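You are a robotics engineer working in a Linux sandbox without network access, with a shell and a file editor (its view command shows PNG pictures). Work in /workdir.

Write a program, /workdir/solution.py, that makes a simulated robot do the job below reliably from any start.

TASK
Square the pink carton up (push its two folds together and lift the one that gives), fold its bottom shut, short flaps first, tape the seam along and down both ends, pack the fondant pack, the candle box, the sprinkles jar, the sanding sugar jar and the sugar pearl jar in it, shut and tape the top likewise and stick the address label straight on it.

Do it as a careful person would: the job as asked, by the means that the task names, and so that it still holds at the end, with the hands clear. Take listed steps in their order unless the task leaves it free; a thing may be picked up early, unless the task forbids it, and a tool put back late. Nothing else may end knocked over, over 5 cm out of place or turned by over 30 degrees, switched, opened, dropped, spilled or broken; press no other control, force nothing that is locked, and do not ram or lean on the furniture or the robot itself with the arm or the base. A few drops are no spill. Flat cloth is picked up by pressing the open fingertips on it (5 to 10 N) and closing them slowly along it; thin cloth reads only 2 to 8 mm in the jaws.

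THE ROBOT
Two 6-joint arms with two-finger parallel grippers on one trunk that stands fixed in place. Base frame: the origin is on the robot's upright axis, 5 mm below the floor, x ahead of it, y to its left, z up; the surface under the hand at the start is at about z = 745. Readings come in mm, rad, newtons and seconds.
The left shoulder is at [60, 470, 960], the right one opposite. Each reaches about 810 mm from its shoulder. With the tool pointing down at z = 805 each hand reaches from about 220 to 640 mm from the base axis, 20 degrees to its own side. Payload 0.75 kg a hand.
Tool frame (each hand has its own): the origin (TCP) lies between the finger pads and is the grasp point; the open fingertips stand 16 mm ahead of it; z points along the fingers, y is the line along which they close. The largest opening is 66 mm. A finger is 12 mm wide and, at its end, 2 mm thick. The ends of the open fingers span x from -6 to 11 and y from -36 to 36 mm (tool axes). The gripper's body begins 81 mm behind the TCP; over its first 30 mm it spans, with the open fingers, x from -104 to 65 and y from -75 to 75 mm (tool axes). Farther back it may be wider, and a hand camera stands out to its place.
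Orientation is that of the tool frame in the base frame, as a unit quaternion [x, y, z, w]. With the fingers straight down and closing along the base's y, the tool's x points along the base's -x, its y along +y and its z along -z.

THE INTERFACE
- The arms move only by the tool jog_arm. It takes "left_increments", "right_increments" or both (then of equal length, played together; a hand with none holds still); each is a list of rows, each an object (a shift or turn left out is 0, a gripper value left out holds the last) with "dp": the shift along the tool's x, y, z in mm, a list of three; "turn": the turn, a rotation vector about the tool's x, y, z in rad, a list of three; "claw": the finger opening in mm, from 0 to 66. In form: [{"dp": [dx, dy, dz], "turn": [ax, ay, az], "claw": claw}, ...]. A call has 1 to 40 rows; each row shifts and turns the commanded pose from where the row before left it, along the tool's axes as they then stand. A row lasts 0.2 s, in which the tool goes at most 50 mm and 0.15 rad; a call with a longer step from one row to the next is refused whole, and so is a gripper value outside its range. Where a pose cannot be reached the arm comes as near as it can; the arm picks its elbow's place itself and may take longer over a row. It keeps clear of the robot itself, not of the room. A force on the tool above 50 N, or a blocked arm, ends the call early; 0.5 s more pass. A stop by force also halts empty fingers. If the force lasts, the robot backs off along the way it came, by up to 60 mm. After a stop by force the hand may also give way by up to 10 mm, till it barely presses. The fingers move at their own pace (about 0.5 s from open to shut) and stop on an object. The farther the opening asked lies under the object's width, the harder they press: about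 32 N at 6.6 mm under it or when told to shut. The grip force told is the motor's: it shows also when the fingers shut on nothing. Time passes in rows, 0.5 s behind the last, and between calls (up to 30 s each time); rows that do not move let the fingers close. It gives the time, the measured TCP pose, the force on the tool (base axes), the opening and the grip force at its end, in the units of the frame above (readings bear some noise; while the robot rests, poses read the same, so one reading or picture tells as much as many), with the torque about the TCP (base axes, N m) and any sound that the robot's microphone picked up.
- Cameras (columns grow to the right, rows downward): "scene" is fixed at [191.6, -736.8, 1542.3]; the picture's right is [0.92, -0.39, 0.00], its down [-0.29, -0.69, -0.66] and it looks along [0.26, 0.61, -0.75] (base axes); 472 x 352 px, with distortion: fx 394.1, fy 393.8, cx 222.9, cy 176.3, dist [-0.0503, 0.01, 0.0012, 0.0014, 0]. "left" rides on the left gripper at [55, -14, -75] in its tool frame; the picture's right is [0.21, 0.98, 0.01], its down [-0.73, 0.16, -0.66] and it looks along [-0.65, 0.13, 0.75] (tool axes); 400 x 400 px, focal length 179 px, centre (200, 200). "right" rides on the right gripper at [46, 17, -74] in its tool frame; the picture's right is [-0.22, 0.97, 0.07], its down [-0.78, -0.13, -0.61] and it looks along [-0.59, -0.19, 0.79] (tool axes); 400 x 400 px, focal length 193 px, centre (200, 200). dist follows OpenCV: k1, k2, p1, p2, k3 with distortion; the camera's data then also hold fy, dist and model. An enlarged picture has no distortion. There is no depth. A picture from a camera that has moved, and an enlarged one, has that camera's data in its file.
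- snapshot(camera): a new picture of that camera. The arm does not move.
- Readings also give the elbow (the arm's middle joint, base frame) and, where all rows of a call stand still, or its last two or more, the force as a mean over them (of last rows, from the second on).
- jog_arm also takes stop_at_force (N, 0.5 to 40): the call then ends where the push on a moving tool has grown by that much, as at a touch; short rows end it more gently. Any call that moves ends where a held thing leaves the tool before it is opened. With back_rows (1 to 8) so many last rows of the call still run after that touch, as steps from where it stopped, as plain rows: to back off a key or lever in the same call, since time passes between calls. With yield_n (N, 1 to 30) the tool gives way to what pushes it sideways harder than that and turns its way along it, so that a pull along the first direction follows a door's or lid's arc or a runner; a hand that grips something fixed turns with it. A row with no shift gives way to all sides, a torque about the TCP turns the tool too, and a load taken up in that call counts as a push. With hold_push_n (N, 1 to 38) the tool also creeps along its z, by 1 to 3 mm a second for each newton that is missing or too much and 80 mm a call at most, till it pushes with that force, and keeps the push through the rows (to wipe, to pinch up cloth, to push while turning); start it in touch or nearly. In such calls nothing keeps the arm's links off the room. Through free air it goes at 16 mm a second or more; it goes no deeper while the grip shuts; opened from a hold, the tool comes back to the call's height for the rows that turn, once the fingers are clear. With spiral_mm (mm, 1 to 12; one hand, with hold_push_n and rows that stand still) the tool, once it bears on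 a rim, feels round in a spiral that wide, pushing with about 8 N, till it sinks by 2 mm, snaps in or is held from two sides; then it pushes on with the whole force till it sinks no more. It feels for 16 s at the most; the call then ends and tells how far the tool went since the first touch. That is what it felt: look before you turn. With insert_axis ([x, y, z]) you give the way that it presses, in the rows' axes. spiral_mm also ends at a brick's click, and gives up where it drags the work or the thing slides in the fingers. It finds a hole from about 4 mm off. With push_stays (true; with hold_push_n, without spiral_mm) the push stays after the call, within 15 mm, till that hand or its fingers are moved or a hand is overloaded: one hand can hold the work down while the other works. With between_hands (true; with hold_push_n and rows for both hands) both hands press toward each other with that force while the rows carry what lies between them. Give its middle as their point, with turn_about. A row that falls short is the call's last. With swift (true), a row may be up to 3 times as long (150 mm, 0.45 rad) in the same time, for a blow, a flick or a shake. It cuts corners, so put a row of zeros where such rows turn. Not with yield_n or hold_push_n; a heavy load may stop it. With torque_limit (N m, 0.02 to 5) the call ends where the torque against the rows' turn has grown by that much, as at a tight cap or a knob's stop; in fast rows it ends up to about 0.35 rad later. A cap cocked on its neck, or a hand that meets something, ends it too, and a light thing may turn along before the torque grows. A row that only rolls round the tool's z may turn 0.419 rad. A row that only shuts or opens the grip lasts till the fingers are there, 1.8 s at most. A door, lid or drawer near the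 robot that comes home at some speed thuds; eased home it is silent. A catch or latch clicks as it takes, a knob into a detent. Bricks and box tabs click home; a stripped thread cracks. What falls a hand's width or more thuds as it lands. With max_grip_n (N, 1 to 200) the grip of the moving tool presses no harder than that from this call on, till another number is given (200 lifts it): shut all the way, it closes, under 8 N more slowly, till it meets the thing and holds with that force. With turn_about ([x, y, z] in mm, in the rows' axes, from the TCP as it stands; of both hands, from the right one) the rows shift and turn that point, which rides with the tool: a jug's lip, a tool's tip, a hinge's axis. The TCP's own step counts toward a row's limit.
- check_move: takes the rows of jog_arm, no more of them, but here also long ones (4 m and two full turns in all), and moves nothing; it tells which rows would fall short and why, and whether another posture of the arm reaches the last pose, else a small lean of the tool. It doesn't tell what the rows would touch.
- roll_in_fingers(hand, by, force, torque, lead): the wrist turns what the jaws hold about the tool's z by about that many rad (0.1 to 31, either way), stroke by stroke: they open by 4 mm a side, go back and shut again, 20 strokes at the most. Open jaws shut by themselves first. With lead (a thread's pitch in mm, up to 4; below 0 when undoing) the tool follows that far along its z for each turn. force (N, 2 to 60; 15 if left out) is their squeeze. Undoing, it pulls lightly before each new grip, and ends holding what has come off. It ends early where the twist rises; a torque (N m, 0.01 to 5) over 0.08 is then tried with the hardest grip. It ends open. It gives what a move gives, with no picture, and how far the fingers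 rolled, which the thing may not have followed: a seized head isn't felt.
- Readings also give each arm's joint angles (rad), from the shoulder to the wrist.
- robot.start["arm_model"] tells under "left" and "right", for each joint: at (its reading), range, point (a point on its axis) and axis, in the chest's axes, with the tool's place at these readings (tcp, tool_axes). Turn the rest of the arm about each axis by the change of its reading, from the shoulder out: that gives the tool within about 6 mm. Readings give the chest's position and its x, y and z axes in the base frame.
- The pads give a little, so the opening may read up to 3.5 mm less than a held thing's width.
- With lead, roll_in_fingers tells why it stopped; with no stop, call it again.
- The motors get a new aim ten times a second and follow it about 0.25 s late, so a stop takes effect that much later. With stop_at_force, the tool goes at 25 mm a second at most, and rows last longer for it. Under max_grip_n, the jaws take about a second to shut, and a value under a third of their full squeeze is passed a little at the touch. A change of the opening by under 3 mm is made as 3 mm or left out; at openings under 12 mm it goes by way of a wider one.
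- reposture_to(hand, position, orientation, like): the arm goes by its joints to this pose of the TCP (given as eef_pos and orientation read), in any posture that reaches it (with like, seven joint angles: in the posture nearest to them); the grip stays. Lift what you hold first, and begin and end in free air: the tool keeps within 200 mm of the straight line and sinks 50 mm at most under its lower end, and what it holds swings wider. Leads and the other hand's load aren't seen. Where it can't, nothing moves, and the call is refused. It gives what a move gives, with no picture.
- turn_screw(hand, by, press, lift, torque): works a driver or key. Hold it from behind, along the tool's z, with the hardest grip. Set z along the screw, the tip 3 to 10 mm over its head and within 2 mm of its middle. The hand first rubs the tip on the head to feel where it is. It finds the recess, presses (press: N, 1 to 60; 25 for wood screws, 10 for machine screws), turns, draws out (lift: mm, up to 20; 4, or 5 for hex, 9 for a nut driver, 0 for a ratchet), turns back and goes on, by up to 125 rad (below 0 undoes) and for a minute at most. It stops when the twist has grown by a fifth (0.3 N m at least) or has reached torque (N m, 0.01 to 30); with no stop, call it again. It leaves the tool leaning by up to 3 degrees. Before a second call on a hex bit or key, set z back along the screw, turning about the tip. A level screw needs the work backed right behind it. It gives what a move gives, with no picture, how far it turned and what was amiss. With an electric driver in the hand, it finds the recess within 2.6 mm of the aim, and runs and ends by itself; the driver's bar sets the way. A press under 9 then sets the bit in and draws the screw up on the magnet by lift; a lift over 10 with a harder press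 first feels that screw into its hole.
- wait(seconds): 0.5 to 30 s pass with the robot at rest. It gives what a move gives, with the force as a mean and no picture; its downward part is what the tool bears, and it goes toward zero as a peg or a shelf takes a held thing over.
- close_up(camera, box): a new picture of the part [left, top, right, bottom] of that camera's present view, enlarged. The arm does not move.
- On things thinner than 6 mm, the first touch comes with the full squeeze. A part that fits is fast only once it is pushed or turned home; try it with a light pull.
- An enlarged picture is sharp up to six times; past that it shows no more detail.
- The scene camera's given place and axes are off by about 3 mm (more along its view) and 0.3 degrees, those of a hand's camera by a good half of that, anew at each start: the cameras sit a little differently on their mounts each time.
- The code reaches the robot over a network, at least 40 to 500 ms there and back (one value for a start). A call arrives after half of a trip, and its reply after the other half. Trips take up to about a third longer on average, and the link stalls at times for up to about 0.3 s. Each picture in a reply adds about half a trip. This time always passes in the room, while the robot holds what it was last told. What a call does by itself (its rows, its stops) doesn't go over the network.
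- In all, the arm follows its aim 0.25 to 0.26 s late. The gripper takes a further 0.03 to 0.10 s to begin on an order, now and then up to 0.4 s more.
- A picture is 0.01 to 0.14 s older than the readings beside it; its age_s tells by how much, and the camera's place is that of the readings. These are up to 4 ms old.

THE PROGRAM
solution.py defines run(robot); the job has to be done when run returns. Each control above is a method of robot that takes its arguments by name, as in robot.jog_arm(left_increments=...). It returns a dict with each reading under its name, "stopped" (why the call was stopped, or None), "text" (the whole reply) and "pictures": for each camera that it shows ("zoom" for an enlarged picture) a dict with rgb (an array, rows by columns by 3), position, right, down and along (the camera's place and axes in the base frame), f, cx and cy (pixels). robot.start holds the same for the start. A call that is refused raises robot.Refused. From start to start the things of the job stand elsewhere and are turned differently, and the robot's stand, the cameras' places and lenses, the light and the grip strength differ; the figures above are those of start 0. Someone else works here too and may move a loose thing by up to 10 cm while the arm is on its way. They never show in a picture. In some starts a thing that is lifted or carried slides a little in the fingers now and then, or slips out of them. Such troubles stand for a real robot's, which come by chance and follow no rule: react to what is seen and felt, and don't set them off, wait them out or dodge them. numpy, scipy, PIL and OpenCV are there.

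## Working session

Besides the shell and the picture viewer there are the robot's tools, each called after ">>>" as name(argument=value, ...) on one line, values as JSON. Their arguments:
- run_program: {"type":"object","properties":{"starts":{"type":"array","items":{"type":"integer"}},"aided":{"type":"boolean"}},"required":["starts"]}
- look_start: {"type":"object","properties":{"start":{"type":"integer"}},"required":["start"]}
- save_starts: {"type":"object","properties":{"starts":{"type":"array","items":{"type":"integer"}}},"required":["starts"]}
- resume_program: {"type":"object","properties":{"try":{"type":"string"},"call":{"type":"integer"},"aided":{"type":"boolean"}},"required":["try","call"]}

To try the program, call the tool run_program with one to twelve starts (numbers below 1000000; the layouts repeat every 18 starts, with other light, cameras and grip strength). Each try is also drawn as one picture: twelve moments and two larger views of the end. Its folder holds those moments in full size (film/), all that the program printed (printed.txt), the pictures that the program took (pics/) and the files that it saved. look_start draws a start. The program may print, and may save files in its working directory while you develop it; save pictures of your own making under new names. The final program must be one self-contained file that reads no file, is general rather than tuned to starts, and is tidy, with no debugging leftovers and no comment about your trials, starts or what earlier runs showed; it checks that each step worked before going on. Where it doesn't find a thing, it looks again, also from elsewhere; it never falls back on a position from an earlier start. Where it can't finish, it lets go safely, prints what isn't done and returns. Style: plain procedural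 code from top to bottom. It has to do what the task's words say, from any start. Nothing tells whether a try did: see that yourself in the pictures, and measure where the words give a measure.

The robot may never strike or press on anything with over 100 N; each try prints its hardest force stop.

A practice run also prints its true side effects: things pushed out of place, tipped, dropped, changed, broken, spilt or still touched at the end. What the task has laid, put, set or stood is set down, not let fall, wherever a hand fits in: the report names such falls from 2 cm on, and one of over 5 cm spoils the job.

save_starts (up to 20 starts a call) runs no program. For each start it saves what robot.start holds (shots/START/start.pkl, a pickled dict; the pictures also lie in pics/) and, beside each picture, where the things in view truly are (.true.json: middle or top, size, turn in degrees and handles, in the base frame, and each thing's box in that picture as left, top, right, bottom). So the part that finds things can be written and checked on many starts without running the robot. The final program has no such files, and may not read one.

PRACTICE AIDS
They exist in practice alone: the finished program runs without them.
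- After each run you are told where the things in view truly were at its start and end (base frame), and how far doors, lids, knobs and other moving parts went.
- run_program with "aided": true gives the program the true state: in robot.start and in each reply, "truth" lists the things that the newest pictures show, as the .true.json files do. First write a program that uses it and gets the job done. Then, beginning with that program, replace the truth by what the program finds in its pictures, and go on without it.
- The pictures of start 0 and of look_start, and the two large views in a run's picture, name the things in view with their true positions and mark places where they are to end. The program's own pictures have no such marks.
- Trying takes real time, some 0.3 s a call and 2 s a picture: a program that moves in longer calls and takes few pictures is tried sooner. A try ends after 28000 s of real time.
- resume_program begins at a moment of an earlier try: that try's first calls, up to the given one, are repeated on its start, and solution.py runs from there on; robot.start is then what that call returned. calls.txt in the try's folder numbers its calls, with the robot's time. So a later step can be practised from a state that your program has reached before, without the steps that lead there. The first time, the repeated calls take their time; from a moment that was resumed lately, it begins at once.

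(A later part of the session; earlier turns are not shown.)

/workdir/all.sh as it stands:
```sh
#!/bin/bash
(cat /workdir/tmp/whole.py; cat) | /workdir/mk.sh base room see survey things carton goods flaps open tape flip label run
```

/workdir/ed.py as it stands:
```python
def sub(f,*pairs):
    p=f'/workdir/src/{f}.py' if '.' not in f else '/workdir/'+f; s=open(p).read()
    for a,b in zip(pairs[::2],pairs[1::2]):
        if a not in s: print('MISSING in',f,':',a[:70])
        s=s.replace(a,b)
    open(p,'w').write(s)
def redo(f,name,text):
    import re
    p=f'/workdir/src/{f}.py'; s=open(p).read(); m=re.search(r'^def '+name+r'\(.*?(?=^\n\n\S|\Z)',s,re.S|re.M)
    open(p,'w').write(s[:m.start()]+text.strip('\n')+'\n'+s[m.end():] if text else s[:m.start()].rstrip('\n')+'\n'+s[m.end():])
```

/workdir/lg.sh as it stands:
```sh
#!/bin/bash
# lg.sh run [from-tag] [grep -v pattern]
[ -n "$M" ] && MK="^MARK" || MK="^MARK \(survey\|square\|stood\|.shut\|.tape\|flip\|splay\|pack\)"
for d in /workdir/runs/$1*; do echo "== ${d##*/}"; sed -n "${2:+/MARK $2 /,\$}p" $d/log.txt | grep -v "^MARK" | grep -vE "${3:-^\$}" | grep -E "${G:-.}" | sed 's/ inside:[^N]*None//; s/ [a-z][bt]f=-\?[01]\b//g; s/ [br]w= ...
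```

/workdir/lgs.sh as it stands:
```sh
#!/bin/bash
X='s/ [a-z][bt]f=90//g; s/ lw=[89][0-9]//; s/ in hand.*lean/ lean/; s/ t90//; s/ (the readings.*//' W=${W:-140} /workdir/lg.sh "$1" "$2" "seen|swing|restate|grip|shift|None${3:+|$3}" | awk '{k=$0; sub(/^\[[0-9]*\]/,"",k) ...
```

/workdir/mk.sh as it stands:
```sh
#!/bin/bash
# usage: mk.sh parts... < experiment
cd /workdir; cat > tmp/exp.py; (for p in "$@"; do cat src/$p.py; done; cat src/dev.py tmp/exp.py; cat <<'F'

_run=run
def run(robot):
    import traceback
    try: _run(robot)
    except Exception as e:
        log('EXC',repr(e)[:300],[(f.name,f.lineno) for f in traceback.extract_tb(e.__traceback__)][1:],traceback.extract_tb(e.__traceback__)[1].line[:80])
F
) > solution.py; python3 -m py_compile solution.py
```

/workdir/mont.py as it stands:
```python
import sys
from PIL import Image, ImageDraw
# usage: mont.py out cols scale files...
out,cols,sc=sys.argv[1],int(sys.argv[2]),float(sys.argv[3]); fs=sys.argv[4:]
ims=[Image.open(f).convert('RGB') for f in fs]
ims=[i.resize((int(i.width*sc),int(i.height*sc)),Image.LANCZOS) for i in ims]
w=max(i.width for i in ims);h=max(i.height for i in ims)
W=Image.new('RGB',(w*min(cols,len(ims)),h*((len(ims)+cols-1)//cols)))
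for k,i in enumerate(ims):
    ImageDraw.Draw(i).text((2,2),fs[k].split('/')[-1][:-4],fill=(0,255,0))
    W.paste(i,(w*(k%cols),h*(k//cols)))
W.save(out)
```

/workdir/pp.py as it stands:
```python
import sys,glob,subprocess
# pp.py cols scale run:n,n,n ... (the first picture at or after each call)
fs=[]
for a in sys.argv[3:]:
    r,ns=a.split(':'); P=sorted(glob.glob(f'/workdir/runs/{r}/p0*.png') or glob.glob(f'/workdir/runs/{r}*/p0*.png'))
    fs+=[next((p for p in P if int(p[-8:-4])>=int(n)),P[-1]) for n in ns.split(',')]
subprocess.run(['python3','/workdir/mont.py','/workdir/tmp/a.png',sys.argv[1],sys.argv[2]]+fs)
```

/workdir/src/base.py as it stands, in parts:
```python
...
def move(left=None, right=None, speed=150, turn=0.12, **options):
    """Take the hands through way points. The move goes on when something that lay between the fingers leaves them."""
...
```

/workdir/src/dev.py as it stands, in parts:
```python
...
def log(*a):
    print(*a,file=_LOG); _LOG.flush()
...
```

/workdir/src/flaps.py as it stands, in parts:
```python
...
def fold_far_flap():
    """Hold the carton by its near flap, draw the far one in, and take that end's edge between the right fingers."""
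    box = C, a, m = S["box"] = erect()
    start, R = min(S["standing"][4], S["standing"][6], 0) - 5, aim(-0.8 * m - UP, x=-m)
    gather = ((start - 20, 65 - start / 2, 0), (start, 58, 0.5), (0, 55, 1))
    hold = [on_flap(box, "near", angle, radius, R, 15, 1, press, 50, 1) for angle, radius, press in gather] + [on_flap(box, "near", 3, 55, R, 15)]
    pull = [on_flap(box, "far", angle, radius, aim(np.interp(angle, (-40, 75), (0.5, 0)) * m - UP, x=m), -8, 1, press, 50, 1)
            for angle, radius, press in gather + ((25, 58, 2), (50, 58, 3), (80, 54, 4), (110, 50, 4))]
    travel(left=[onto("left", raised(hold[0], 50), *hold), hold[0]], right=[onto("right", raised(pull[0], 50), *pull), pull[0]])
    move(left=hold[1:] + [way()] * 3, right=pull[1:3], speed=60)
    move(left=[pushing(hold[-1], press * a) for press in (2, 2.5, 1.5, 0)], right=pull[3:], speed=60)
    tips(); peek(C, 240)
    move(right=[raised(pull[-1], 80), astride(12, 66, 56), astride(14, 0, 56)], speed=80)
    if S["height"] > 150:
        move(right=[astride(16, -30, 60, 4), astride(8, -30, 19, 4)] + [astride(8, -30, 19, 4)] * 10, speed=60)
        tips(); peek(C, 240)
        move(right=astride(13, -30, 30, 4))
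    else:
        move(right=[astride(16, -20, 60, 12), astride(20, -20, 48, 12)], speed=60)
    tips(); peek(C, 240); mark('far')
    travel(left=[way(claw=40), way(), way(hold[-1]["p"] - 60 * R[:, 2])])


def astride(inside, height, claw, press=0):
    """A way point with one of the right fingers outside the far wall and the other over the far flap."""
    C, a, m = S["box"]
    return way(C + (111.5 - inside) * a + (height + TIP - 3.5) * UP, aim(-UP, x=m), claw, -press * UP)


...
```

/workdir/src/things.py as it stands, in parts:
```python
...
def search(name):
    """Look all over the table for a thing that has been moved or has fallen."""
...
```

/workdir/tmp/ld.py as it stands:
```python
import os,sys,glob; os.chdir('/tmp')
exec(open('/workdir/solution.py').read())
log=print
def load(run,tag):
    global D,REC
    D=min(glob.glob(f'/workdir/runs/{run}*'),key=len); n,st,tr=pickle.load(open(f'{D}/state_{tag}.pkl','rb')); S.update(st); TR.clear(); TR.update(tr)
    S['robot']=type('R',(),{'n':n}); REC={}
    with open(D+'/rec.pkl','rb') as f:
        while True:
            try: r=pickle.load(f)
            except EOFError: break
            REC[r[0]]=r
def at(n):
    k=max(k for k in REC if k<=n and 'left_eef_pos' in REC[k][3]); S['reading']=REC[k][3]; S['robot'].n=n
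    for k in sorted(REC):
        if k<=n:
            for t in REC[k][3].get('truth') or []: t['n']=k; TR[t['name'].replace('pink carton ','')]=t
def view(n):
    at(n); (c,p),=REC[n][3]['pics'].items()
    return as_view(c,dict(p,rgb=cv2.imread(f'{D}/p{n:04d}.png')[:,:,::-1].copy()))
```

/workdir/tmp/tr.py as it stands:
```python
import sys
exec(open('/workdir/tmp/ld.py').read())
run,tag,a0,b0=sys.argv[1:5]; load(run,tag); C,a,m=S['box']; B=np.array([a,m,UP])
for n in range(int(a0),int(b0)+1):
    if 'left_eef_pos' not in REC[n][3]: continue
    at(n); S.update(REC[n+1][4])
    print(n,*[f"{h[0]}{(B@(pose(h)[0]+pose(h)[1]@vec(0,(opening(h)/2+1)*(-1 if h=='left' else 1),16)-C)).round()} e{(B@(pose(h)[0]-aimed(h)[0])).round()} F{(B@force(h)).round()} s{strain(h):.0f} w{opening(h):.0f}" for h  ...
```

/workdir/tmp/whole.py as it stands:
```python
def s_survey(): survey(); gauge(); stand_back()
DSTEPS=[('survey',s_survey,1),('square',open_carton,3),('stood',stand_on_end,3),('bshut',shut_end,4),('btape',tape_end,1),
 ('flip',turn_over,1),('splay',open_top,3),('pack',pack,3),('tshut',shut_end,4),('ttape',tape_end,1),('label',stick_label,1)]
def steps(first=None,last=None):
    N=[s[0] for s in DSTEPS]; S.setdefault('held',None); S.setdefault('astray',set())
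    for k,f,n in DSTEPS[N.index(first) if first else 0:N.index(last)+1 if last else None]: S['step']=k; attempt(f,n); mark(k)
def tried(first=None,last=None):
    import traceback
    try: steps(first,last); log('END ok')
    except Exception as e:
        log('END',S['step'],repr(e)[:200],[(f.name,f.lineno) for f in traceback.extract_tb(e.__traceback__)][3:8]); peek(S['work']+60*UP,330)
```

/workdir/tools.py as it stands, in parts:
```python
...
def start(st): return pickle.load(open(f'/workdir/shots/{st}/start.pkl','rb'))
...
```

```bash
cd /workdir && python3 -W ignore tmp/tr.py 142_start21 far 223 236; grep -n "def tips" -A8 src/dev.py; python3 pp.py 2 1.0 142_start21:233,269; grep MARK runs/142_start21/log.txt
```

```text
224 l[-102.   21.   48.] e[ 3.  5. -3.] F[-4.  4. -1.] s20 w2 r[132.  -1.  -1.] e[1. 2. 2.] F[0. 0. 5.] s2 w56
225 l[-107.   17.   48.] e[-2.  2. -3.] F[-4.  4. -0.] s18 w2 r[119.  -2. -38.] e[ 0.  1. -4.] F[-11.  -8.   3.] s8 w18
227 l[-107.   17.   48.] e[-2.  2. -3.] F[-4.  4.  0.] s18 w2 r[120.  -4. -41.] e[ 1. -1. -7.] F[10. 12.  2.] s16 w30
229 l[-84.  56.  87.] e[0. 0. 0.] F[ 14. -12.   3.] s25 w40 r[120.  -4. -40.] e[ 0. -1. -7.] F[11. 11.  2.] s16 w30
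230 l[-140.   36.   59.] e[0. 0. 0.] F[ 1. -1.  4.] s5 w66 r[120.  -4. -40.] e[ 0. -1. -7.] F[ 9. 11.  2.] s16 w31
231 l[-53.  22.  23.] e[ 5. -1. 24.] F[-3.  2. 29.] s50 w65 r[130. -15. -41.] e[ 11. -11.  -7.] F[9. 3. 0.] s23 w30
232 l[-68.   1.  16.] e[ -9. -13.  18.] F[-16.  17.  24.] s44 w66 r[130. -15. -41.] e[ 11. -11.  -8.] F[ 8.  1. -0.] s24 w30
234 l[-69.   0.  16.] e[ -9. -14.  18.] F[-13.  13.  25.] s44 w66 r[133.  -5.  84.] e[ 2. -1. -2.] F[-12. -13.  -7.] s12 w60
235 l[-69.  -1.  15.] e[ -9. -15.  17.] F[-12.  12.  23.] s44 w66 r[ -56. -115.   50.] e[0. 0. 0.] F[-0.  0.  3.] s1 w66
236 l[-61.  20.  14.] e[0. 0. 0.] F[-5.  5.  1.] s0 w66 r[-35. -59.  51.] e[0. 0. 0.] F[-3. -6. -0.] s0 w66
140:def tips():
141-    C,a,m=S['box']; log('   tips',*[f"{h[0]}{(np.array([a,m,UP])@(pose(h)[0]+pose(h)[1]@vec(0,(opening(h)/2+1)*(-1 if h=='left' else 1),16)-C)).round()} F{(np.array([a,m,UP])@force(h)).round()}" for h in HANDS])
142-def zoom(cam,P,half=40):
143-    v=snap(cam); u,w=project(v,P); k=half*v['f']/((P-v['eye'])@v['axes'][:,2]); k=max(k,20); u,w=np.clip([u,w],k,399-k)
144-    S['robot'].close_up(camera=cam,box=[int(u-k),int(w-k),int(u+k),int(w+k)]); log('zoom',S['robot'].n)
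145-def rp(box):
146-    C,a,m=box; Mz=pose('right')[1][:,2]@moment('right'); peek(C,240)
147-    if 'blue tape gun' in TR and 'gauge' in S: C1,a1,m1=frame(); _LOG.write('Mz %.2f moved %s'%(Mz,(np.array([a,m])@(C1+S['gauge']-C)).round())); gunrep(C1+S['gauge'],a1,m1)
148-def far_view(C=None):
MARK survey call 37 t 76.0 01:42:37
MARK square call 180 t 332.3 01:46:23
MARK stood call 194 t 360.9 01:46:48
MARK far call 228 t 435.2 01:47:50
MARK fork call 233 t 447.7 01:48:04
MARK far call 264 t 511.6 01:49:01
MARK fork call 269 t 524.0 01:49:16
MARK far call 299 t 586.7 01:50:11
MARK fork call 304 t 599.2 01:50:26
MARK far call 334 t 661.4 01:51:20
MARK fork call 339 t 674.3 01:51:35
```

View /workdir/tmp/a.png

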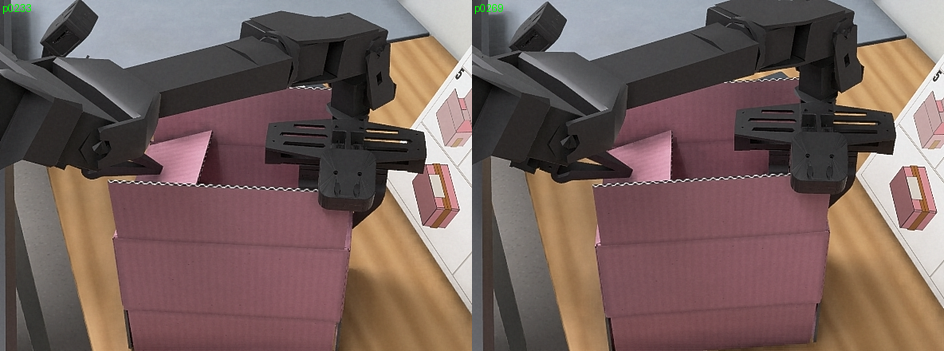

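```bash
cd /workdir && cat > tmp/t4.py <<'E'
import glob,re,os
for d in sorted(glob.glob('/workdir/runs/1[1-4]*_start*')):
    try: t=open(d+'/log.txt').read()
    except: continue
    if 'MARK stood' not in t: continue
    t=t[t.index('MARK stood'):]; t=t[:t.index('MARK bshut')] if 'MARK bshut' in t else t
    m=re.search(r'tips (l\[[^\]]*\] F\[[^\]]*\]) r(\[[^\]]*\])[^\n]*\n\[\d+\]\s+TRUE([^\n]*)carton[^\n]*\nMARK fork',t)
    if not m: continue
    lw=re.findall(r'err \[[^\]]*\] (\d+)',t[:m.start()])
    print(os.path.basename(d),'lw0',lw[-1],re.sub(r'\s+',' ',' '.join(m.groups())).replace('.',''),'RETRY'*t.count('RETRY'))
E
python3 tmp/t4.py | tail -42
```

```text
115_start3 lw0 83 l[-83 -10 13] F[-6 -3 24] [120 -10 -40] bbf=0 fbf=-6 lbf=70 rbf=145 rtf=0 bw=94 lw=86 rw=86  
115_start4 lw0 88 l[-60 15 -3] F[ 1 -0 19] [120 -8 -45] bbf=-1 fbf=-1 lbf=105 rbf=147 rtf=0 bw=93 lw=87 rw=87  
115_start5 lw0 88 l[-56 17 -3] F[ 0 0 20] [121 -6 -39] bbf=-1 fbf=-1 lbf=104 rbf=144 rtf=0 bw=93 lw=87 rw=87  
116_start0 lw0 87 l[-60 14 -4] F[ 1 -4 19] [121 -8 -41] bbf=0 fbf=-1 lbf=105 rbf=144 rtf=-0 bw=93 lw=87 rw=87  
116_start1 lw0 89 l[-56 16 -7] F[-2 3 19] [117 -5 -42] bbf=0 fbf=-1 lbf=104 rbf=146 rtf=0 bw=93 lw=87 rw=87  
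116_start3 lw0 82 l[-71 -2 18] F[-6 0 23] [121 -9 -42] bbf=1 fbf=-5 lbf=69 rbf=146 rtf=0 bw=94 lw=86 rw=86  
116_start4 lw0 88 l[-60 16 -3] F[ 3 -5 18] [120 -6 -44] bbf=-1 fbf=-2 lbf=104 rbf=147 rtf=0 bw=93 lw=87 rw=87  
116_start5 lw0 88 l[-58 17 -3] F[ 2 -3 17] [119 -6 -39] bbf=-0 fbf=-2 lbf=104 rbf=144 rtf=0 bw=93 lw=87 rw=87  
118_start11 lw0 84 l[-59 16 -5] F[ 1 -2 18] [121 -7 -40] bbf=-0 fbf=-1 lbf=105 rbf=144 rtf=-0 bw=93 lw=87 rw=87  
118_start12 lw0 89 l[-54 20 -7] F[ 4 -6 17] [118 -5 -42] bbf=-1 fbf=-2 lbf=104 rbf=145 rtf=0 bw=93 lw=87 rw=87  
118_start3 lw0 82 l[-57 13 30] F[-5 5 31] [122 -13 -42] bbf=-0 fbf=-3 lbf=61 rbf=146 rtf=0 bw=95 lw=85 rw=85  
118_start9 lw0 88 l[-58 16 -4] F[ 2 -4 18] [121 -8 -42] bbf=-0 fbf=-2 lbf=104 rbf=145 rtf=0 bw=93 lw=87 rw=87  
127_start12 lw0 88 l[-54 20 -7] F[ 1 -1 18] [119 -6 -42] bbf=-1 fbf=-2 lbf=104 rbf=145 rtf=0 bw=93 lw=87 rw=87  
127_start13 lw0 87 l[-61 13 -5] F[-2 0 20] [120 -9 -42] bbf=-0 fbf=-1 lbf=105 rbf=145 rtf=0 bw=93 lw=87 rw=87  
127_start14 lw0 87 l[-59 15 -5] F[ 1 -4 17] [121 -7 -41] bbf=-1 fbf=-1 lbf=105 rbf=144 rtf=0 bw=93 lw=87 rw=87  
127_start16 lw0 88 l[-55 18 -4] F[-0 -0 18] [120 -8 -42] bbf=1 fbf=-1 lbf=104 rbf=145 rtf=0 bw=93 lw=87 rw=87  
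127_start7 lw0 78 l[-67 4 -0] F[ 1 -6 20] [122 -9 -41] bbf=1 fbf=-1 lbf=104 rbf=144 rtf=0 bw=93 lw=87 rw=87  
127_start9 lw0 87 l[-56 17 -4] F[-1 2 18] [121 -6 -39] bbf=-0 fbf=-2 lbf=104 rbf=143 rtf=0 bw=93 lw=87 rw=87  
131_start1 lw0 89 l[-56 20 -6] F[ 3 -4 17] [122 -2 -29] bbf=1 fbf=-2 lbf=104 rbf=136 rtf=-0 bw=93 lw=87 rw=87  
131_start10 lw0 87 l[-59 12 -5] F[ 0 -2 17] [119 -5 -39] bbf=-1 fbf=-1 lbf=105 rbf=144 rtf=0 bw=93 lw=87 rw=87  
131_start15 lw0 88 l[-58 15 -5] F[-5 8 18] [121 -8 -38] bbf=-0 fbf=-1 lbf=104 rbf=143 rtf=0 bw=93 lw=87 rw=87  
131_start16 lw0 88 l[-55 17 -4] F[ 1 -1 18] [120 -8 -43] bbf=1 fbf=-1 lbf=104 rbf=146 rtf=-0 bw=93 lw=87 rw=87  
131_start2 lw0 74 l[-59 11 23] F[-1 0 28] [127 -14 -43] bbf=3 fbf=-5 lbf=64 rbf=149 rtf=0 bw=95 lw=85 rw=85  
131_start3 lw0 79 l[-78 -8 15] F[-5 -5 25] [120 -10 -41] bbf=0 fbf=-6 lbf=70 rbf=147 rtf=0 bw=95 lw=85 rw=85  
131_start5 lw0 88 l[-56 16 -3] F[ 2 -2 19] [123 -6 -41] bbf=-1 fbf=-1 lbf=104 rbf=145 rtf=0 bw=93 lw=87 rw=87  
131_start8 lw0 88 l[-58 12 -3] F[ 0 -1 20] [119 -8 -38] bbf=-0 fbf=-2 lbf=104 rbf=143 rtf=0 bw=93 lw=87 rw=87  
135_start10 lw0 88 l[-62 8 -3] F[ 1 -6 17] [121 -6 -40] bbf=-0 fbf=-1 lbf=104 rbf=145 rtf=0 bw=93 lw=87 rw=87  
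135_start21 lw0 76 l[-84 -18 14] F[-6 -6 24] [120 -10 -41] bbf=1 fbf=-6 lbf=69 rbf=145 rtf=0 bw=95 lw=85 rw=85  RETRY
135_start22 lw0 85 l[-58 15 -5] F[ 1 -3 16] [115 -3 -42] bbf=-1 fbf=-1 lbf=104 rbf=145 rtf=0 bw=93 lw=87 rw=87  
135_start24 lw0 88 l[-62 11 -3] F[-3 1 21] [120 -10 -41] bbf=-2 fbf=-1 lbf=105 rbf=146 rtf=0 bw=93 lw=87 rw=87  
135_start29 lw0 88 l[-59 15 -5] F[ 2 -2 18] [120 -6 -41] bbf=0 fbf=-2 lbf=105 rbf=145 rtf=0 bw=93 lw=87 rw=87  
135_start34 lw0 86 l[-61 12 -2] F[ 1 -2 18] [121 -10 -44] bbf=0 fbf=-1 lbf=104 rbf=146 rtf=-0 bw=93 lw=87 rw=87  
135_start35 lw0 85 l[-78 -6 12] F[-5 -4 23] [121 -6 -38] bbf=0 fbf=-5 lbf=70 rbf=143 rtf=0 bw=94 lw=86 rw=86  
135_start5 lw0 87 l[-57 15 -4] F[-1 -2 19] [118 -5 -41] bbf=-1 fbf=-1 lbf=105 rbf=145 rtf=0 bw=93 lw=87 rw=87  
142_start21 lw0 78 l[-73 1 16] F[-16 17 24] [125 -12 -41] bbf=-0 fbf=-5 lbf=68 rbf=146 rtf=0 bw=94 lw=86 rw=86  RETRYRETRYRETRYRETRY
142_start36 lw0 88 l[-57 22 -4] F[-8 13 18] [121 -11 -39] bbf=1 fbf=-2 lbf=104 rbf=142 rtf=-0 bw=93 lw=87 rw=87  
142_start40 lw0 85 l[-54 22 -5] F[-6 12 15] [119 -3 -36] bbf=-1 fbf=-2 lbf=104 rbf=141 rtf=-0 bw=93 lw=87 rw=87  
142_start43 lw0 76 l[-75 -5 16] F[-18 17 23] [118 -12 -41] bbf=-1 fbf=-5 lbf=70 rbf=144 rtf=0 bw=94 lw=86 rw=86  RETRY
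142_start45 lw0 87 l[-58 20 -5] F[-5 8 16] [117 -9 -44] bbf=-0 fbf=-1 lbf=104 rbf=147 rtf=0 bw=93 lw=87 rw=87  
142_start48 lw0 87 l[-61 19 -4] F[-8 11 15] [123 -12 -38] bbf=1 fbf=-1 lbf=104 rbf=144 rtf=0 bw=93 lw=87 rw=87  
142_start49 lw0 88 l[-55 22 -6] F[-5 11 14] [120 -7 -40] bbf=-0 fbf=-2 lbf=105 rbf=144 rtf=0 bw=93 lw=87 rw=87  
142_start50 lw0 86 l[-56 22 -5] F[-4 11 16] [122 -8 -37] bbf=1 fbf=-1 lbf=105 rbf=141 rtf=0 bw=93 lw=87 rw=87  
```

```bash
cd /workdir && cat > tmp/e.py <<'E'
from ed import *
sub('flaps','''        move(right=astride(13, -30, 30, 4))
''','''        move(right=[astride(16, -26, 48), astride(20, -16, 48, 1)], speed=40)      # nearly level, the flap keeps the carton square
''')
E
PYTHONPATH=. python3 tmp/e.py; echo "def run(robot): dev_from(robot,'142_start21','stood'); tried('bshut','bshut')" | ./all.sh
```

```text
(no output)
```

>>> resume_program(try="142_start21", call=194, aided=true)

```text
start 21: the program ran to its end; ended at 476 s after 51 calls; force stops 2, the hardest at 50 N; side effects: order carton back bottom is still touched; picture: runs/143_start21/film.png
truly, at the start (base frame, mm): pink carton middle [387.0, -174.0, 737.0], turned -60.0 degrees; fondant pack middle [299.0, 43.0, 752.0], turned 70.0 degrees; pink carton inside top [348.0, -196.0, 814.0], turned -60.0 degrees; candle box middle [336.0, 198.0, 748.0], turned -94.0 degrees; sprinkles jar middle [394.0, 181.0, 772.0], turned 176.0 degrees; sanding sugar jar middle [403.0, 18.0, 772.0], turned 20.0 degrees; sugar pearl jar middle [532.0, -29.0, 772.0], turned 3.0 degrees; address label middle [538.0, 110.0, 811.0], turned -71.0 degrees; pink carton left bottom flap middle [296.0, -186.0, 744.0], turned to 0.0 degrees (shut 90.0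, open 0.0); pink carton left wall middle [369.0, -143.0, 744.0], turned to 2.0 degrees (shut 90.0, open 0.0); pink carton front bottom flap middle [310.0, -218.0, 737.0], turned to 0.0 degrees (shut 90.0, open 0.0); pink carton left top flap middle [443.0, -101.0, 744.0], turned to 0.0 degrees (shut 90.0, open 0.0); pink carton front top flap middle [464.0, -129.0, 737.0], turned to 0.0 degrees (shut 90.0, open 0.0); pink carton back bottom flap middle [385.0, -348.0, 747.0], turned to 0.0 degrees (shut 90.0, open 0.0); pink carton back wall middle [462.0, -304.0, 747.0], turned to 178.0 degrees (shut 90.0, open 0.0); label feeder middle [562.0, 119.0, 773.0], turned -71.0 degrees
truly, at the end (base frame, mm): pink carton middle [395.0, -242.0, 864.0], turned -14.0 degrees; fondant pack middle [427.0, 270.0, 752.0], turned -149.0 degrees; pink carton inside top [413.0, -168.0, 909.0], turned -14.0 degrees; candle box middle [336.0, 198.0, 748.0], turned -94.0 degrees; sprinkles jar middle [394.0, 181.0, 772.0], turned 176.0 degrees; sanding sugar jar middle [258.0, 193.0, 772.0], turned 50.0 degrees; sugar pearl jar middle [532.0, -29.0, 772.0], turned 3.0 degrees; address label middle [538.0, 110.0, 811.0], turned -71.0 degrees; pink carton left bottom flap middle [344.0, -152.0, 910.0], turned to 90.0 degrees (shut 90.0, open 0.0); pink carton back bottom flap middle [428.0, -132.0, 915.0], turned to 90.3 degrees (shut 90.0, open 0.0); pink carton left wall middle [308.0, -141.0, 862.0], turned to 87.4 degrees (shut 90.0, open 0.0); pink carton front bottom flap middle [401.0, -212.0, 938.0], turned to 53.1 degrees (shut 90.0, open 0.0); pink carton back wall middle [439.0, -95.0, 864.0], turned to 92.5 degrees (shut 90.0, open 0.0); pink carton right bottom flap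 middle [488.0, -185.0, 913.0], turned to 90.1 degrees (shut 90.0, open 0.0); pink carton left top flap middle [310.0, -142.0, 777.0], turned to -0.4 degrees (shut 90.0, open 0.0); pink carton back top flap middle [440.0, -97.0, 776.0], turned to 2.0 degrees (shut 90.0, open 0.0)
truly, parts that move: pink carton left bottom flap turns from 90 (shut) to 0 (open) degrees: 0 at the start, -0.3 to 104.8 on the way, 90 at the end; pink carton left wall turns from 90 (shut) to 0 (open) degrees: 2 at the start, 2 to 135 on the way, 87.4 at the end; pink carton front bottom flap turns from 90 (shut) to 0 (open) degrees: 0 at the start, -1.4 to 90.3 on the way, 53.1 at the end; pink carton left top flap turns from 90 (shut) to 0 (open) degrees: 0 at the start, -0.4 to 0 on the way, -0.4 at the end; pink carton front top flap turns from 90 (shut) to 0 (open) degrees: 0 at the start, -1.1 to 1.8 on the way, -1.1 at the end; pink carton back bottom flap turns from 90 (shut) to 0 (open) degrees: 0 at the start, -1.7 to 90.3 on the way, 90.3 at the end; pink carton back wall turns from 90 (shut) to 0 (open) degrees: 178 at the start, 45 to 178 on the way, 92.5 at the end; pink carton right bottom flap turns from 90 (shut) to 0 (open) degrees: -0 at the start, -0 to 156.1 on the way, 90.1 at the end
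```

```bash
cd /workdir && ./lg.sh 143 | cut -c1-170 | sed -n 9,26p; for k in 21 48; do sed -n '/MARK survey/,/MARK square/p' runs/142_start$k/log.txt | sed 's/  */ /g; s/\. / /g; s/\.\]/]/g; s/(the readings.*//' | cut -c1-150 | grep -v "restate\|seen"; echo; done
```

```text
[219] TRUE lw=78 carton:[384 -233 862] y-15 t90
 tips l[-109 19 47] F[4 -1 1] r[72 -13 -22] F[2 1 6]
[223] TRUE rbf=117 lw=91 carton:[401 -240 862] y-17 t90
 tips l[-112 15 47] F[3 -3 1] r[114 2 -37] F[-9 -7 4]
[226] TRUE rbf=156 lw=89 carton:[396 -239 862] y-15 t90
 tips l[-112 15 47] F[4 -2 1] r[115 0 -24] F[11 12 0]
[228] TRUE rbf=118 lw=89 carton:[396 -239 862] y-15 t90
 tips l[-54 23 -7] F[-5 10 16] r[118 -3 -24] F[10 10 -0]
[233] TRUE lbf=105 rbf=116 lw=88 carton:[396 -251 862] y-14 t90
[236] | l p[364 -90 910] e[11 6 -4] F[-2 12 17] w64.7 | r p[337 -223 925] e[2 -1 5] F[-2 -8 18] w66.0
[237] TRUE fbf=66 lbf=105 rbf=89 btf=-3 lw=88 carton:[396 -249 862] y-14 t90
[242] carton [416 -169 -14 88 90 -2 90 88] err [-0.2 -0.7 0.3] 87 in 0.91 out 0.01 [55 43 64]
[242] TRUE fbf=90 lbf=90 rbf=90 lw=87 carton:[398 -242 862] y-14 t90
[244] crease | l p[349 -116 926] e[13 6 -1] F[5 -5 12] w0.0 | r p[337 -214 903] e[0 1 0] F[0 0 15] w66.0
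END ok
bshut=245 
MARK survey call 37 t 76.0 01:42:37
slide 31.0 15.0 [[422.0, -238.0, -60.0], [413.0, -299.0, -69.0], [405.0, -260.0, -79.0]]
slide 31.0 15.0 [[422.0, -238.0, -60.0], [413.0, -299.0, -69.0], [405.0, -260.0, -79.0]]
[45] grip fondant pack t=90.6 | l p[295 43 766] e[ 0 -1 -1] F[ 3 -4 2] M[ 1 2 -1] w47.6
shift fondant pack left 36 [420 268.9 768.5]
[49] put t=101.1 | l p[422 269 767] e[ 2 1 -1] F[ 2 -1 3] M[ 0 2 -1] w47.6
[59] grip blue jar t=122.6 | l p[399 22 797] e[ 0 4 -5] F[ 4 -5 0] M[ 2 1 -1] w43.9
shift blue jar left 37 [248.9 195.6 803.3]
[63] put t=130.8 | l p[248 195 803] e[-1 0 0] F[ 2 -1 3] M[1 1 0] w43.9
[68] carton [ 421 -238 -60] err [-0.4 -0.2 0.3] 2 in 0.91 out 0.00 [76 58 65]
[70] press t=145.9 | r p[ 439 -269 764] e[ 2 -2 1] F[-5 -5 18] M[-1 1 0] w65.0
[71] slid t=150.3 | r p[ 411 -293 765] e[ 1 -1 2] F[10 -4 5] M[-2 2 5] w65.3
[77] carton [ 402 -242 -67] err [-0 -0.1 0.3] 2 in 0.92 out 0.00 [77 60 64]
slide 51.0 15.0 [[402.0, -242.0, -67.0], [404.0, -301.0, -73.0], [405.0, -260.0, -79.0]]
[80] carton [ 402 -242 -67] err [-0.1 -0.1 0.3] 2 in 0.92 out 0.00 [77 61 64]
[82] press t=167.5 | r p[ 414 -271 764] e[-1 0 1] F[ 2 1 20] M[-1 3 -3] w65.3
[83] slid t=171.8 | r p[ 403 -282 764] e[-7 10 2] F[6 2 2] M[-1 -1 2] w66.0
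[89] carton [ 395 -252 -68] err [-0.1 0.1 0.2] 2 in 0.92 out 0.00 [77 59 62]
slide 51.0 15.0 [[395.0, -252.0, -68.0], [400.0, -306.0, -73.0], [405.0, -260.0, -79.0]]
[92] carton [ 395 -252 -68] err [-0.1 0 0.2] 2 in 0.92 out 0.00 [78 59 63]
[94] press t=189.1 | r p[ 405 -277 764] e[1 0 1] F[-8 -5 17] M[ 0 -2 1] w54.3
 [95] stopped in row 7 (right hand): the force on the tool passed its limit at 50 N 
[96] slid t=192.4 | r p[ 410 -325 765] e[1 0 0] F[-2 0 6] M[ 2 -3 1] w51.6
[102] carton [ 401 -304 -74] err [ 0.2 -0.1 0.4] 2 in 0.93 out 0.00 [78 64 60]
slide 54.0 15.0 [[401.0, -304.0, -74.0], [403.0, -282.0, -77.0], [405.0, -260.0, -79.0]]
[105] carton [ 401 -304 -74] err [ 0.2 -0 0.4] 2 in 0.93 out 0.00 [78 64 60]
[107] press t=209.6 | r p[ 411 -336 764] e[ 1 -1 1] F[-5 -2 23] M[ 1 -6 1] w64.7
[108] slid t=212.7 | r p[ 401 -270 764] e[-9 22 2] F[5 3 0] M[ 1 -3 2] w66.0
[114] carton [ 400 -263 -70] err [ 0.1 -0.1 0.2] 2 in 0.92 out 0.00 [78 62 64]
slide 51.0 15.0 [[400.0, -263.0, -70.0], [402.0, -312.0, -75.0], [405.0, -260.0, -79.0]]
[117] carton [ 400 -263 -70] err [ 0.1 -0 0.2] 2 in 0.92 out 0.00 [78 62 64]
[119] press t=230.0 | r p[ 410 -295 764] e[ 0 -2 1] F[-2 -2 21] M[ 0 -1 2] w65.3
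[120] slid t=234.4 | r p[ 402 -281 765] e[-8 11 2] F[ 0 -6 13] M[-2 -2 0] w65.3
[126] carton [ 392 -254 -63] err [-0.1 0.1 0.4] 2 in 0.92 out 0.00 [77 59 59]
slide 51.0 15.0 [[392.0, -254.0, -63.0], [398.0, -307.0, -71.0], [405.0, -260.0, -79.0]]
[129] carton [ 392 -254 -63] err [-0.1 0.1 0.4] 2 in 0.92 out 0.00 [76 60 59]
[131] press t=251.8 | r p[ 405 -280 764] e[ 1 -3 2] F[-2 -2 22] M[ 0 -1 1] w54.0
 [132] stopped in row 7 (right hand): the force on the tool passed its limit at 50 N 
[133] slid t=255.2 | r p[ 409 -326 765] e[1 0 0] F[-2 -1 5] M[ 0 -2 -1] w51.7
[139] carton [ 400 -303 -73] err [0 0.1 0.3] 2 in 0.92 out 0.00 [78 63 61]
slide 54.0 15.0 [[400.0, -303.0, -73.0], [402.0, -281.0, -76.0], [405.0, -260.0, -79.0]]
[142] carton [ 400 -303 -73] err [0.1 0.1 0.3] 2 in 0.92 out 0.00 [78 63 61]
[144] press t=272.2 | r p[ 410 -335 764] e[ 0 -1 1] F[ 2 0 19] M[-1 3 1] w65.3
[145] slid t=275.1 | r p[ 406 -296 765] e[-3 -4 2] F[ 4 -11 8] M[-1 -2 -3] w65.7
[151] carton [ 395 -273 -71] err [-0 0 0.2] 2 in 0.92 out 0.00 [78 63 62]
slide 51.0 15.0 [[395.0, -273.0, -71.0], [400.0, -317.0, -75.0], [405.0, -260.0, -79.0]]
[154] carton [ 395 -273 -71] err [-0.1 0 0.2] 2 in 0.92 out 0.00 [78 63 62]
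at 8.160341790373081
push 12 355
[168] TRUE bbf=0 lbf=0 rbf=0 ltf=0 rtf=0 bw=145 lw=35 rw=35 carton:[ 373 -198 737] y-70 t0
[169] 100 t=312.5 | l p[329 -84 746] e[-1 2 -1] F[-4 11 10] M[-13 -5 2] w0.0 | r p[ 391 -257 909] e[ 3 -5 5] F[ -7 -14 11] M[-5 0 0] w66.0
[170] TRUE bbf=0 lbf=0 rbf=0 btf=0 ltf=0 bw=81 lw=99 rw=99 carton:[ 374 -202 739] y-71 t1
[173] 135 t=321.5 | l p[288 27 931] e[-3 2 -6] F[ 4 -7 -4] M[-1 -1 0] w0.0 | r p[ 361 -178 867] e[-11 31 9] F[-4 11 19] M[-5 -2 3] w63.3
[174] TRUE bbf=0 fbf=0 rbf=0 btf=0 rtf=0 bw=45 lw=135 rw=135 carton:[ 374 -202 737] y-71 t0
[180] carton [ 371 -204 -70 80] err [-1 -1.2 0.7] 80 in 0.89 out 0.01 [74 52 32]
MARK square call 180 t 332.3 01:46:23

MARK survey call 37 t 60.9 01:42:44
slide -2.0 24.0 [[489.0, -195.0, 12.0], [437.0, -188.0, -38.0], [385.0, -280.0, -87.0]]
slide -2.0 24.0 [[489.0, -195.0, 12.0], [437.0, -188.0, -38.0], [385.0, -280.0, -87.0]]
[44] grip blue jar t=71.6 | l p[473 6 804] e[ 1 -3 1] F[-7 8 2] M[ 0 -1 0] w43.7
shift blue jar left 37 [273.3 171.1 804 ]
[48] put t=78.5 | l p[274 170 807] e[ 2 -1 3] F[0 0 4] M[2 1 0] w43.7
[53] carton [ 488 -195 12] err [-0.7 0.2 -0.1] 2 in 0.91 out 0.00 [67 74 70]
[55] press t=92.5 | r p[ 520 -186 769] e[0 2 2] F[-12 -7 18] M[-2 -1 -1] w65.9
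[57] slid t=102.0 | r p[ 387 -315 769] e[ 2 -2 2] F[ 8 6 12] M[1 0 3] w65.9
[63] carton [ 375 -306 -63] err [-0.8 0.2 0.2] 2 in 0.93 out 0.00 [72 50 48]
slide 48.0 24.0 [[375.0, -306.0, -63.0], [330.0, -293.0, -75.0], [385.0, -280.0, -87.0]]
[66] carton [ 375 -306 -63] err [-0.7 0.2 0.2] 2 in 0.93 out 0.00 [72 50 47]
[68] press t=115.1 | r p[ 390 -334 769] e[0 1 2] F[-2 -1 26] M[-1 4 1] w65.1
[69] slid t=119.8 | r p[ 390 -313 769] e[ 5 -1 2] F[0 0 8] M[0 3 1] w65.9
[75] carton [ 390 -281 -87] err [-0.8 0.6 0.1] 2 in 0.93 out 0.00 [76 67 35]
slide 52.0 18.0 [[390.0, -281.0, -87.0], [390.0, -281.0, -87.0], [390.0, -281.0, -87.0]]
[78] carton [ 390 -281 -87] err [-0.9 0.6 0.2] 2 in 0.93 out 0.00 [76 67 35]
at 8.650301440561634
push 18 370
[93] TRUE bbf=0 lbf=0 rbf=-0 ltf=0 rtf=-0 bw=178 lw=2 rw=2 carton:[ 381 -196 779] y-86 t19
 [94] stopped in row 9 (right hand): the arm was blocked; the commanded pose is now the measured one
[103] carton [ 415 -282 -63 83] err [ 9.1 -60.5 15.3] 2 in 0.64 out 0.32 [3 5 1]
[103] carton [ 431 -364 -79 104] err [ 25.8 -142.3 -0.6] 2 in 0.68 out 0.17 [ 6 11 17]
[106] carton [ 403 -245 -90 53] err [ -2.6 -24.1 -11.4] 2 in 0.73 out 0.24 [ 6 13 4]
[106] carton [ 401 -250 -84 52] err [ -4.1 -28.6 -5.7] 2 in 0.74 out 0.25 [ 5 7 11]
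[109] carton [ 405 -215 -79 4] err [-0.8 6.1 -0.7] 2 in 0.92 out 0.00 [70 70 70]
[112] carton [ 419 -294 -79] err [-0.9 0.4 0.2] 2 in 0.92 out 0.00 [80 61 50]
slide 51.0 20.0 [[419.0, -294.0, -79.0], [402.0, -287.0, -83.0], [385.0, -280.0, -87.0]]
slide 51.0 20.0 [[419.0, -294.0, -79.0], [402.0, -287.0, -83.0], [385.0, -280.0, -87.0]]
[115] carton [ 419 -295 -79] err [-0.9 0.4 0.2] 2 in 0.92 out 0.00 [80 61 50]
[117] press t=168.6 | r p[ 426 -327 769] e[ 0 -1 2] F[-2 -3 22] M[0 1 1] w65.3
[118] slid t=171.2 | r p[ 383 -307 769] e[-2 6 2] F[9 1 8] M[-1 0 2] w65.9
[125] carton [ 384 -273 -88] err [-0.5 1 0.2] 2 in 0.92 out 0.00 [79 67 37]
slide 51.0 22.0 [[384.0, -273.0, -88.0], [384.0, -273.0, -88.0], [384.0, -273.0, -88.0]]
[128] carton [ 384 -273 -88] err [-0.4 1 0.2] 2 in 0.92 out 0.00 [79 64 36]
at 3.9477256366350275
push 18 369
[142] TRUE lbf=0 rbf=0 btf=0 ltf=0 rtf=0 bw=178 lw=2 rw=2 carton:[ 376 -188 780] y-88 t18
 [143] stopped in row 8 (right hand): the arm was blocked; the commanded pose is now the measured one
[152] carton [ 377 -279 -72 89] err [-10.7 -66.7 14.5] 2 in 0.63 out 0.37 [1 1 0]
[152] carton [ 395 -359 -87 100] err [ 7.7 -146.8 0.2] 2 in 0.72 out 0.14 [ 7 27 3]
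[155] carton [ 360 -217 -86 50] err [-28 -5.4 1 ] 2 in 0.76 out 0.25 [21 22 0]
[155] carton [ 414 -344 -176 65] err [ 26.9 -132.2 -89 ] 2 in 0.77 out 0.10 [ 7 11 46]
[158] carton [ 389 -205 -88 4] err [ 1.4 6.5 -0.9] 2 in 0.92 out 0.00 [69 77 50]
[161] carton [ 391 -286 -87] err [-0.6 0.7 0 ] 2 in 0.92 out 0.00 [80 65 34]
slide 51.0 24.0 [[391.0, -286.0, -87.0], [388.0, -283.0, -87.0], [385.0, -280.0, -87.0]]
slide 51.0 24.0 [[391.0, -286.0, -87.0], [388.0, -283.0, -87.0], [385.0, -280.0, -87.0]]
[164] carton [ 391 -286 -87] err [-0.5 0.7 0 ] 2 in 0.93 out 0.00 [80 64 34]
at 9.001776852823355
push 10 360
[175] TRUE bbf=0 lbf=0 rbf=-0 ltf=0 rtf=0 bw=154 lw=26 rw=26 carton:[ 381 -207 744] y-87 t0
[176] 100 t=232.7 | l p[376 -89 748] e[-3 0 -4] F[5 0 0] M[-7 0 3] w0.0 | r p[ 391 -262 910] e[2 1 2] F[-2 -8 3] M[-4 1 0] w65.9
[177] TRUE bbf=0 lbf=0 rbf=-0 btf=0 ltf=0 bw=73 lw=107 rw=107 carton:[ 383 -226 747] y-87 t2
[180] 135 t=240.3 | l p[374 33 939] e[ 1 4 -2] F[ 7 -7 -2] M[-1 -1 0] w0.0 | r p[ 391 -224 870] e[ 4 -6 8] F[-10 -12 27] M[8 2 2] w65.3
[181] TRUE bbf=0 rbf=-0 btf=0 ftf=0 rtf=0 bw=45 lw=135 rw=135 carton:[ 383 -257 744] y-90 t0
[187] carton [ 391 -267 -87 90] err [ 0.1 -1.4 1.4] 90 in 0.88 out 0.01 [85 55 31]
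MARK square call 187 t 249.3 01:46:07
```

```bash
cd /workdir && cat src/open.py
```

```text
# ---------------------------------------------------------------- squaring the carton up

def flat_block(x, y, yaw, margin):
    return block((x, y, S["table"]), spin(UP, yaw), (370 + 2 * margin, 251 + 2 * margin, 200))


def at_left_fold(flat, s, z, pitch=50, ahead=0, down=0):
    """The left fingertips at s along the carton, counted from the middle of its lower long wall."""
    a = heading(flat[2])
    R = aim(slant(a, pitch), x=np.cross(a, UP))
    return way(vec(*flat[:2], S["table"] + z) + (s - 75) * a - TIP * R[:, 2], R, 0, ahead * a - down * UP)


def at_right_fold(flat, s, z, pitch=81, back=0, down=0, finger=-1):
    """The right hand's leading fingertip at s along the carton; `finger` tells which fingertip bears the push."""
    a = heading(flat[2])
    R, push = aim(slant(-a, pitch), x=np.cross(a, UP)), -back * a - down * UP
    return way(vec(*flat[:2], S["table"] + z) + (s - 75) * a - R @ vec(0, -34, TIP), R, 66,
               np.r_[push, np.cross(R @ vec(0, finger * 0.034, 0.016), push)])


def fold_zones(flat):
    """The room that the hands need at the two folds."""
    Q, middle = spin(UP, flat[2]), vec(*flat[:2], S["table"])
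    return [block(middle + Q @ vec(-260, 0, 50), Q, (170, 76, 100)), block(middle + Q @ vec(-290, 70, 110), Q, (100, 110, 100)),
            block(middle + Q @ vec(200, 0, 50), Q, (60, 50, 100))]


def slide_path(goal, bulge):
    change = np.r_[goal[:2] - S["flat"][:2], wrap(goal[2] - S["flat"][2])]
    return [S["flat"] + t * change + np.sin(np.pi * t) * np.r_[bulge, 0] for t in np.linspace(0, 1, 9)]


def left_fold_in_reach(flat):
    return reaches("left", at_left_fold(flat, -130, 120), at_left_fold(flat, -100, 0), at_left_fold(flat, -100, 0, 41))


def tools_outline():
    return np.vstack([footprint(S["things"][name]) for name in ("gun", "handle", "roller", "label")])


def lies_well(flat):
    """Whether the flat carton can be squared up where it lies."""
    return ((np.abs(flat - (S["work"][0], -240, -89)) < (42, 90, 17)).all() and left_fold_in_reach(flat)
            and gaps(tools_outline(), [flat_block(*flat, 0)] + fold_zones(flat)).min() > 8)


def best_slide(goals):
    """Of the places for the flat carton the one with most room, and the way to it."""
    tools, goods, ways = tools_outline(), [footprint(S["things"][name]) for name in GRIP_FORCE], []
    for goal in filter(left_fold_in_reach, goals):
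        for bulge in vec((0, 0), (0, -50), (-50, 0), (50, 0), (0, 50), (-40, -40), (0, -100)):
            path = slide_path(goal, bulge)
            zones = [flat_block(*place, 0) for place in path[2:]] + fold_zones(goal)
            room = min(gaps(tools, zones).min(), gaps(np.vstack([footprint(zone) for zone in zones[:7]]), [S["things"]["leaflet"]]).min())
            merit = (4 * min(room, 15) - 10 * sum(gaps(ring, zones).min() < 5 for ring in goods) - 0.05 * np.linalg.norm(bulge)
                     - 0.3 * max(4 * abs(path[-1][2] - path[0][2]) - np.linalg.norm(np.diff(path, axis=0)[:, :2], axis=1).sum(), 0) ** 0.9
                     - np.abs(goal - (S["work"][0] + 10, -270, -85)) @ (0.2, 0.05, 0.3))
            ways.append((merit, room, path))
    log('slide', *[np.round(v) for v in max(ways, key=lambda w: w[0])[:2]], np.array(max(ways, key=lambda w: w[0])[2][::4]).round().tolist())
    return max(ways, key=lambda w: w[0])[2]


def slide(path, press, friction, claw, speed):
    """Draw the flat carton along a path, with the right hand's fingertips pressed on it. Tells whether they jammed."""
    def on_carton(x, y, yaw):
        return way(vec(x, y, S["table"] + 11 + TIP) + claw / 2 * heading(yaw), aim(-UP, x=heading(yaw)), claw, -9 * UP)

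    ways = [on_carton(*place) for place in path + [path[-1] + (0, 0, np.clip(path[-1][2] - path[0][2], -2, 2))]]
    drags = [friction * step / (np.linalg.norm(step) + 0.5) for step in np.gradient([point["p"] for point in ways], axis=0)]
    pulls = [pushing(point, press * (drag - UP)) for point, drag in zip(ways, drags[:1] + drags)]
    travel(right=[onto("right", raised(ways[0], 110), *ways), raised(ways[0], 20)])
    move(right=[raised(ways[0], 0), ways[0]], speed=50)
    rep('press', 'right')
    stopped = press_on("right", pulls if speed < 100 else pulls[:1] + pulls[3::3], speed=speed, turn=speed / 900, hold_push_n=press - 3)
    rep('slid', 'right')
    move(right=[way(aimed("right")[0] + up * UP) for up in (0, 0, 110)], speed=70)
    restate("right")
    stand_back(["right"])
    S["flat"] = path[-1]
    return stopped


def lay_out():
    """Slide the flat carton to where both hands reach its folds, and take the goods out of the way.

    Where the fingertips skid on the carton, a brisker stroke takes it along; where they jam, a slower one."""
    goal = best_slide(lattice((S["work"][0] - 30, S["work"][0] + 30, 4), (-320, -160, 9), (-103, -79, 4)))[-1]
    stand = [block(S["work"] + 30 * heading(S["yaw"]), spin(UP, S["yaw"]), (440, 230, 200)), block(S["work"], np.eye(3), (290, 290, 200), True)]

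    def amiss():
        return max(np.linalg.norm(S["flat"][:2] - goal[:2]) / 14, abs(wrap(S["flat"][2] - goal[2])) / 6)

    skids = 0
    for attempt in range(12):
        goal = S["flat"] if attempt and lies_well(S["flat"]) else goal
        path, S["carton blocks"] = best_slide([goal]), [dict(flat_block(*S["flat"], 0), size=vec(370, 251, 24))]
        clear([flat_block(*place, 3) for place in path[2:]] + fold_zones(goal) + stand)
        planned = S["flat"]
        see_flat_carton()
        before = amiss()
        if before < max(1, 0.2 * attempt):
            S["carton blocks"] = []
            return
        if np.linalg.norm(S["flat"] - planned) < 15:
            manner = ((12, 0.7 if skids else 0.45, 66, 45), (14, 0.75, 55, 130), (15, 0.75, 0, 130))[skids % 3]
            jammed = slide([place + (S["flat"] - planned) * (1 - k / 8) for k, place in enumerate(path)], *manner)
            see_flat_carton()
            skids = 3 if jammed else skids + (amiss() > 0.7 * before)
    raise Failed("the flat carton could not be slid into reach")


def square_up(corner, height):
    """Push the two folds together, lift the one that gives, and bend it well over so that it stays square.

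    The carton stands open by `corner` degrees at first; a flat one's edge is met `height` over the table."""
    flat = S["flat"]

    def fold(angle, push=0, pitch=81, down=0, s=0, z=0):
        c, h = 150 * heading(angle)[:2]
        line = push * unit((220 + c, h))
        return at_right_fold(flat, 110 + c + s, h + z - 1, pitch, line[0], line[1] + down, 1 if down else -1)

    def stop(pitch, push=7):
        return at_left_fold(flat, -110, 1, pitch, push, 3)

    travel(left=[onto("left", at_left_fold(flat, -130, 120)), at_left_fold(flat, -130, 20)],
           right=[onto("right", fold(corner, s=30, z=120 - corner)), fold(corner, s=30, z=17)])
    move(left=[at_left_fold(flat, -118, 12), at_left_fold(flat, -116, 1, 50, 0, 2), at_left_fold(flat, -116, 1, 50, 2, 2)], speed=30)
    if corner:
        move(right=[fold(corner, s=20, z=-4), fold(corner, 3)], speed=30)
    else:
        corner = lift_fold(height)
    move(left=[stop(pitch) for pitch in (48, 47, 45, 42, 41)], right=[fold(angle, 6) for angle in np.linspace(corner, 100, 5)], speed=50)
    rep('100'); peek(vec(*flat[:2], 800), 240)
    move(right=fold(100, 3, 90, 16, 0, -3), speed=60)
    move(left=[at_left_fold(flat, -112, 3, 41), at_left_fold(flat, -122, 25, 42), at_left_fold(flat, -145, 100, 42), at_left_fold(flat, -230, 190, 45)], speed=80)
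    move(right=[fold(angle, 0, 90, 14, angle - 100, -3) for angle in (110, 120, 133, 133)], speed=40)
    rep('135'); peek(vec(*flat[:2], 800), 240)
    S["robot"].wait(seconds=2)
    move(right=[fold(angle, 0, 90, 0, 33) for angle in (133, 120, 105, 90)] + [fold(90, 0, 90, 0, 55, 50)], speed=50)
    stand_back()


def lift_fold(height):
    """Squeeze the flat carton ever harder while its right fold is raised, till it gives. Gives how far it is open then."""
    flat = S["flat"]
    for s in (280, 274, 268):
        travel(right=at_right_fold(flat, s, height), speed=30)
    move(right=at_right_fold(flat, 254, height, 81, 2), speed=30)
    log('at', (pose('right')[0] + pose('right')[1] @ vec(0, -34, TIP))[2] - S['table'])
    for push, tilt in ((5, 1.5), (6, 4), (8, 7), (10, 10), (12, 13), (15, 16), (18, 19)):
        c, h = heading(tilt)[:2]
        move(left=[at_left_fold(flat, -116, 1, 50, min(push, 9), 3)] * 2, right=[at_right_fold(flat, 370 * c - 115, 370 * h + height - 6.5, 81, push * c, push * h)] * 2, speed=40)
        p, R = pose("right")
        span = np.linalg.norm(p + R @ vec(0, -34, TIP) - vec(*flat[:2], S["table"] + 3) + 190 * heading(flat[2]))
        if span < 361:
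            break
    log('push', push, round(span)); peek(vec(*flat[:2], 780), 240)
    return max(40, 2.5 * tilt)


def open_carton():
    corner = 0
    for height in (7.8, 5.8, 9.3, 7.8, 4.5):
        if not corner:
            lay_out()
        try:
            square_up(corner, height)
        except Stopped:
            retreat()
        x, y, yaw = S["flat"]
        for corner, back in ((90, 40), (60, 70), (30, 75)):
            S["lying"], found = match_carton(lying_faces, np.r_[(x, y) - back * heading(yaw)[:2], yaw, corner], (12, 12, 5, 12))
            if found:
                break
        corner = S["lying"][3] if found and S["lying"][3] > 12 else 0
        if abs(corner - 90) < 14:
            return
        if corner:
            S["flat"] = S["lying"][:3] + 75 * heading(S["lying"][2])
        else:
            see_flat_carton()
    raise Failed("the carton could not be squared up")


def stand_on_end():
    S["lying"], found = match_carton(lying_faces, S["lying"], (12, 12, 5, 12))
    if found:
        tip_up(*S["lying"])
    if "height" not in S:
        raise Failed("the squared carton is not to be seen")
    see_carton()


def tip_up(x, y, yaw, corner):
    """Take the squared carton by the upper one of its near flaps and tip it up onto its far ones."""
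    a, b = heading(yaw), heading(yaw + 90)
    edge, grip = vec(x, y, S["table"] + 3) + 125.5 * b, 151.5 * UP + (150 * heading(corner)[0] - 20) * a - 242.5 * b
    draw = (S["work"] - (15, 65, 0) - edge - 76 * b) * (1, 1, 0)
    ways = [way(edge + spin(a, -t) @ grip + draw * t / 90 + 0.08 * min(t, 70, 4 * (90 - t)) * UP, spin(a, -max(t, 28)) @ aim(b, x=a)) for t in range(0, 91, 10)]
    before = way(ways[0]["p"] - 50 * ways[0]["R"][:, 2], ways[0]["R"], 50)
    travel(right=[onto("right", raised(before, 60), before, *ways), before])
    move(right=[ways[0], way(claw=0), way()], speed=60)
    S.update(height=175.5, standing=np.r_[(edge + 76 * b + draw)[:2], yaw], folds=np.zeros(4))
    move(right=ways + [way()], speed=80)
    rep('tipped', 'right'); peek(S["work"] + 90 * UP, 260)
    move(right=[way(claw=40), way(), raised(ways[-1], 70)], speed=80)
    stand_back(["right"])
```

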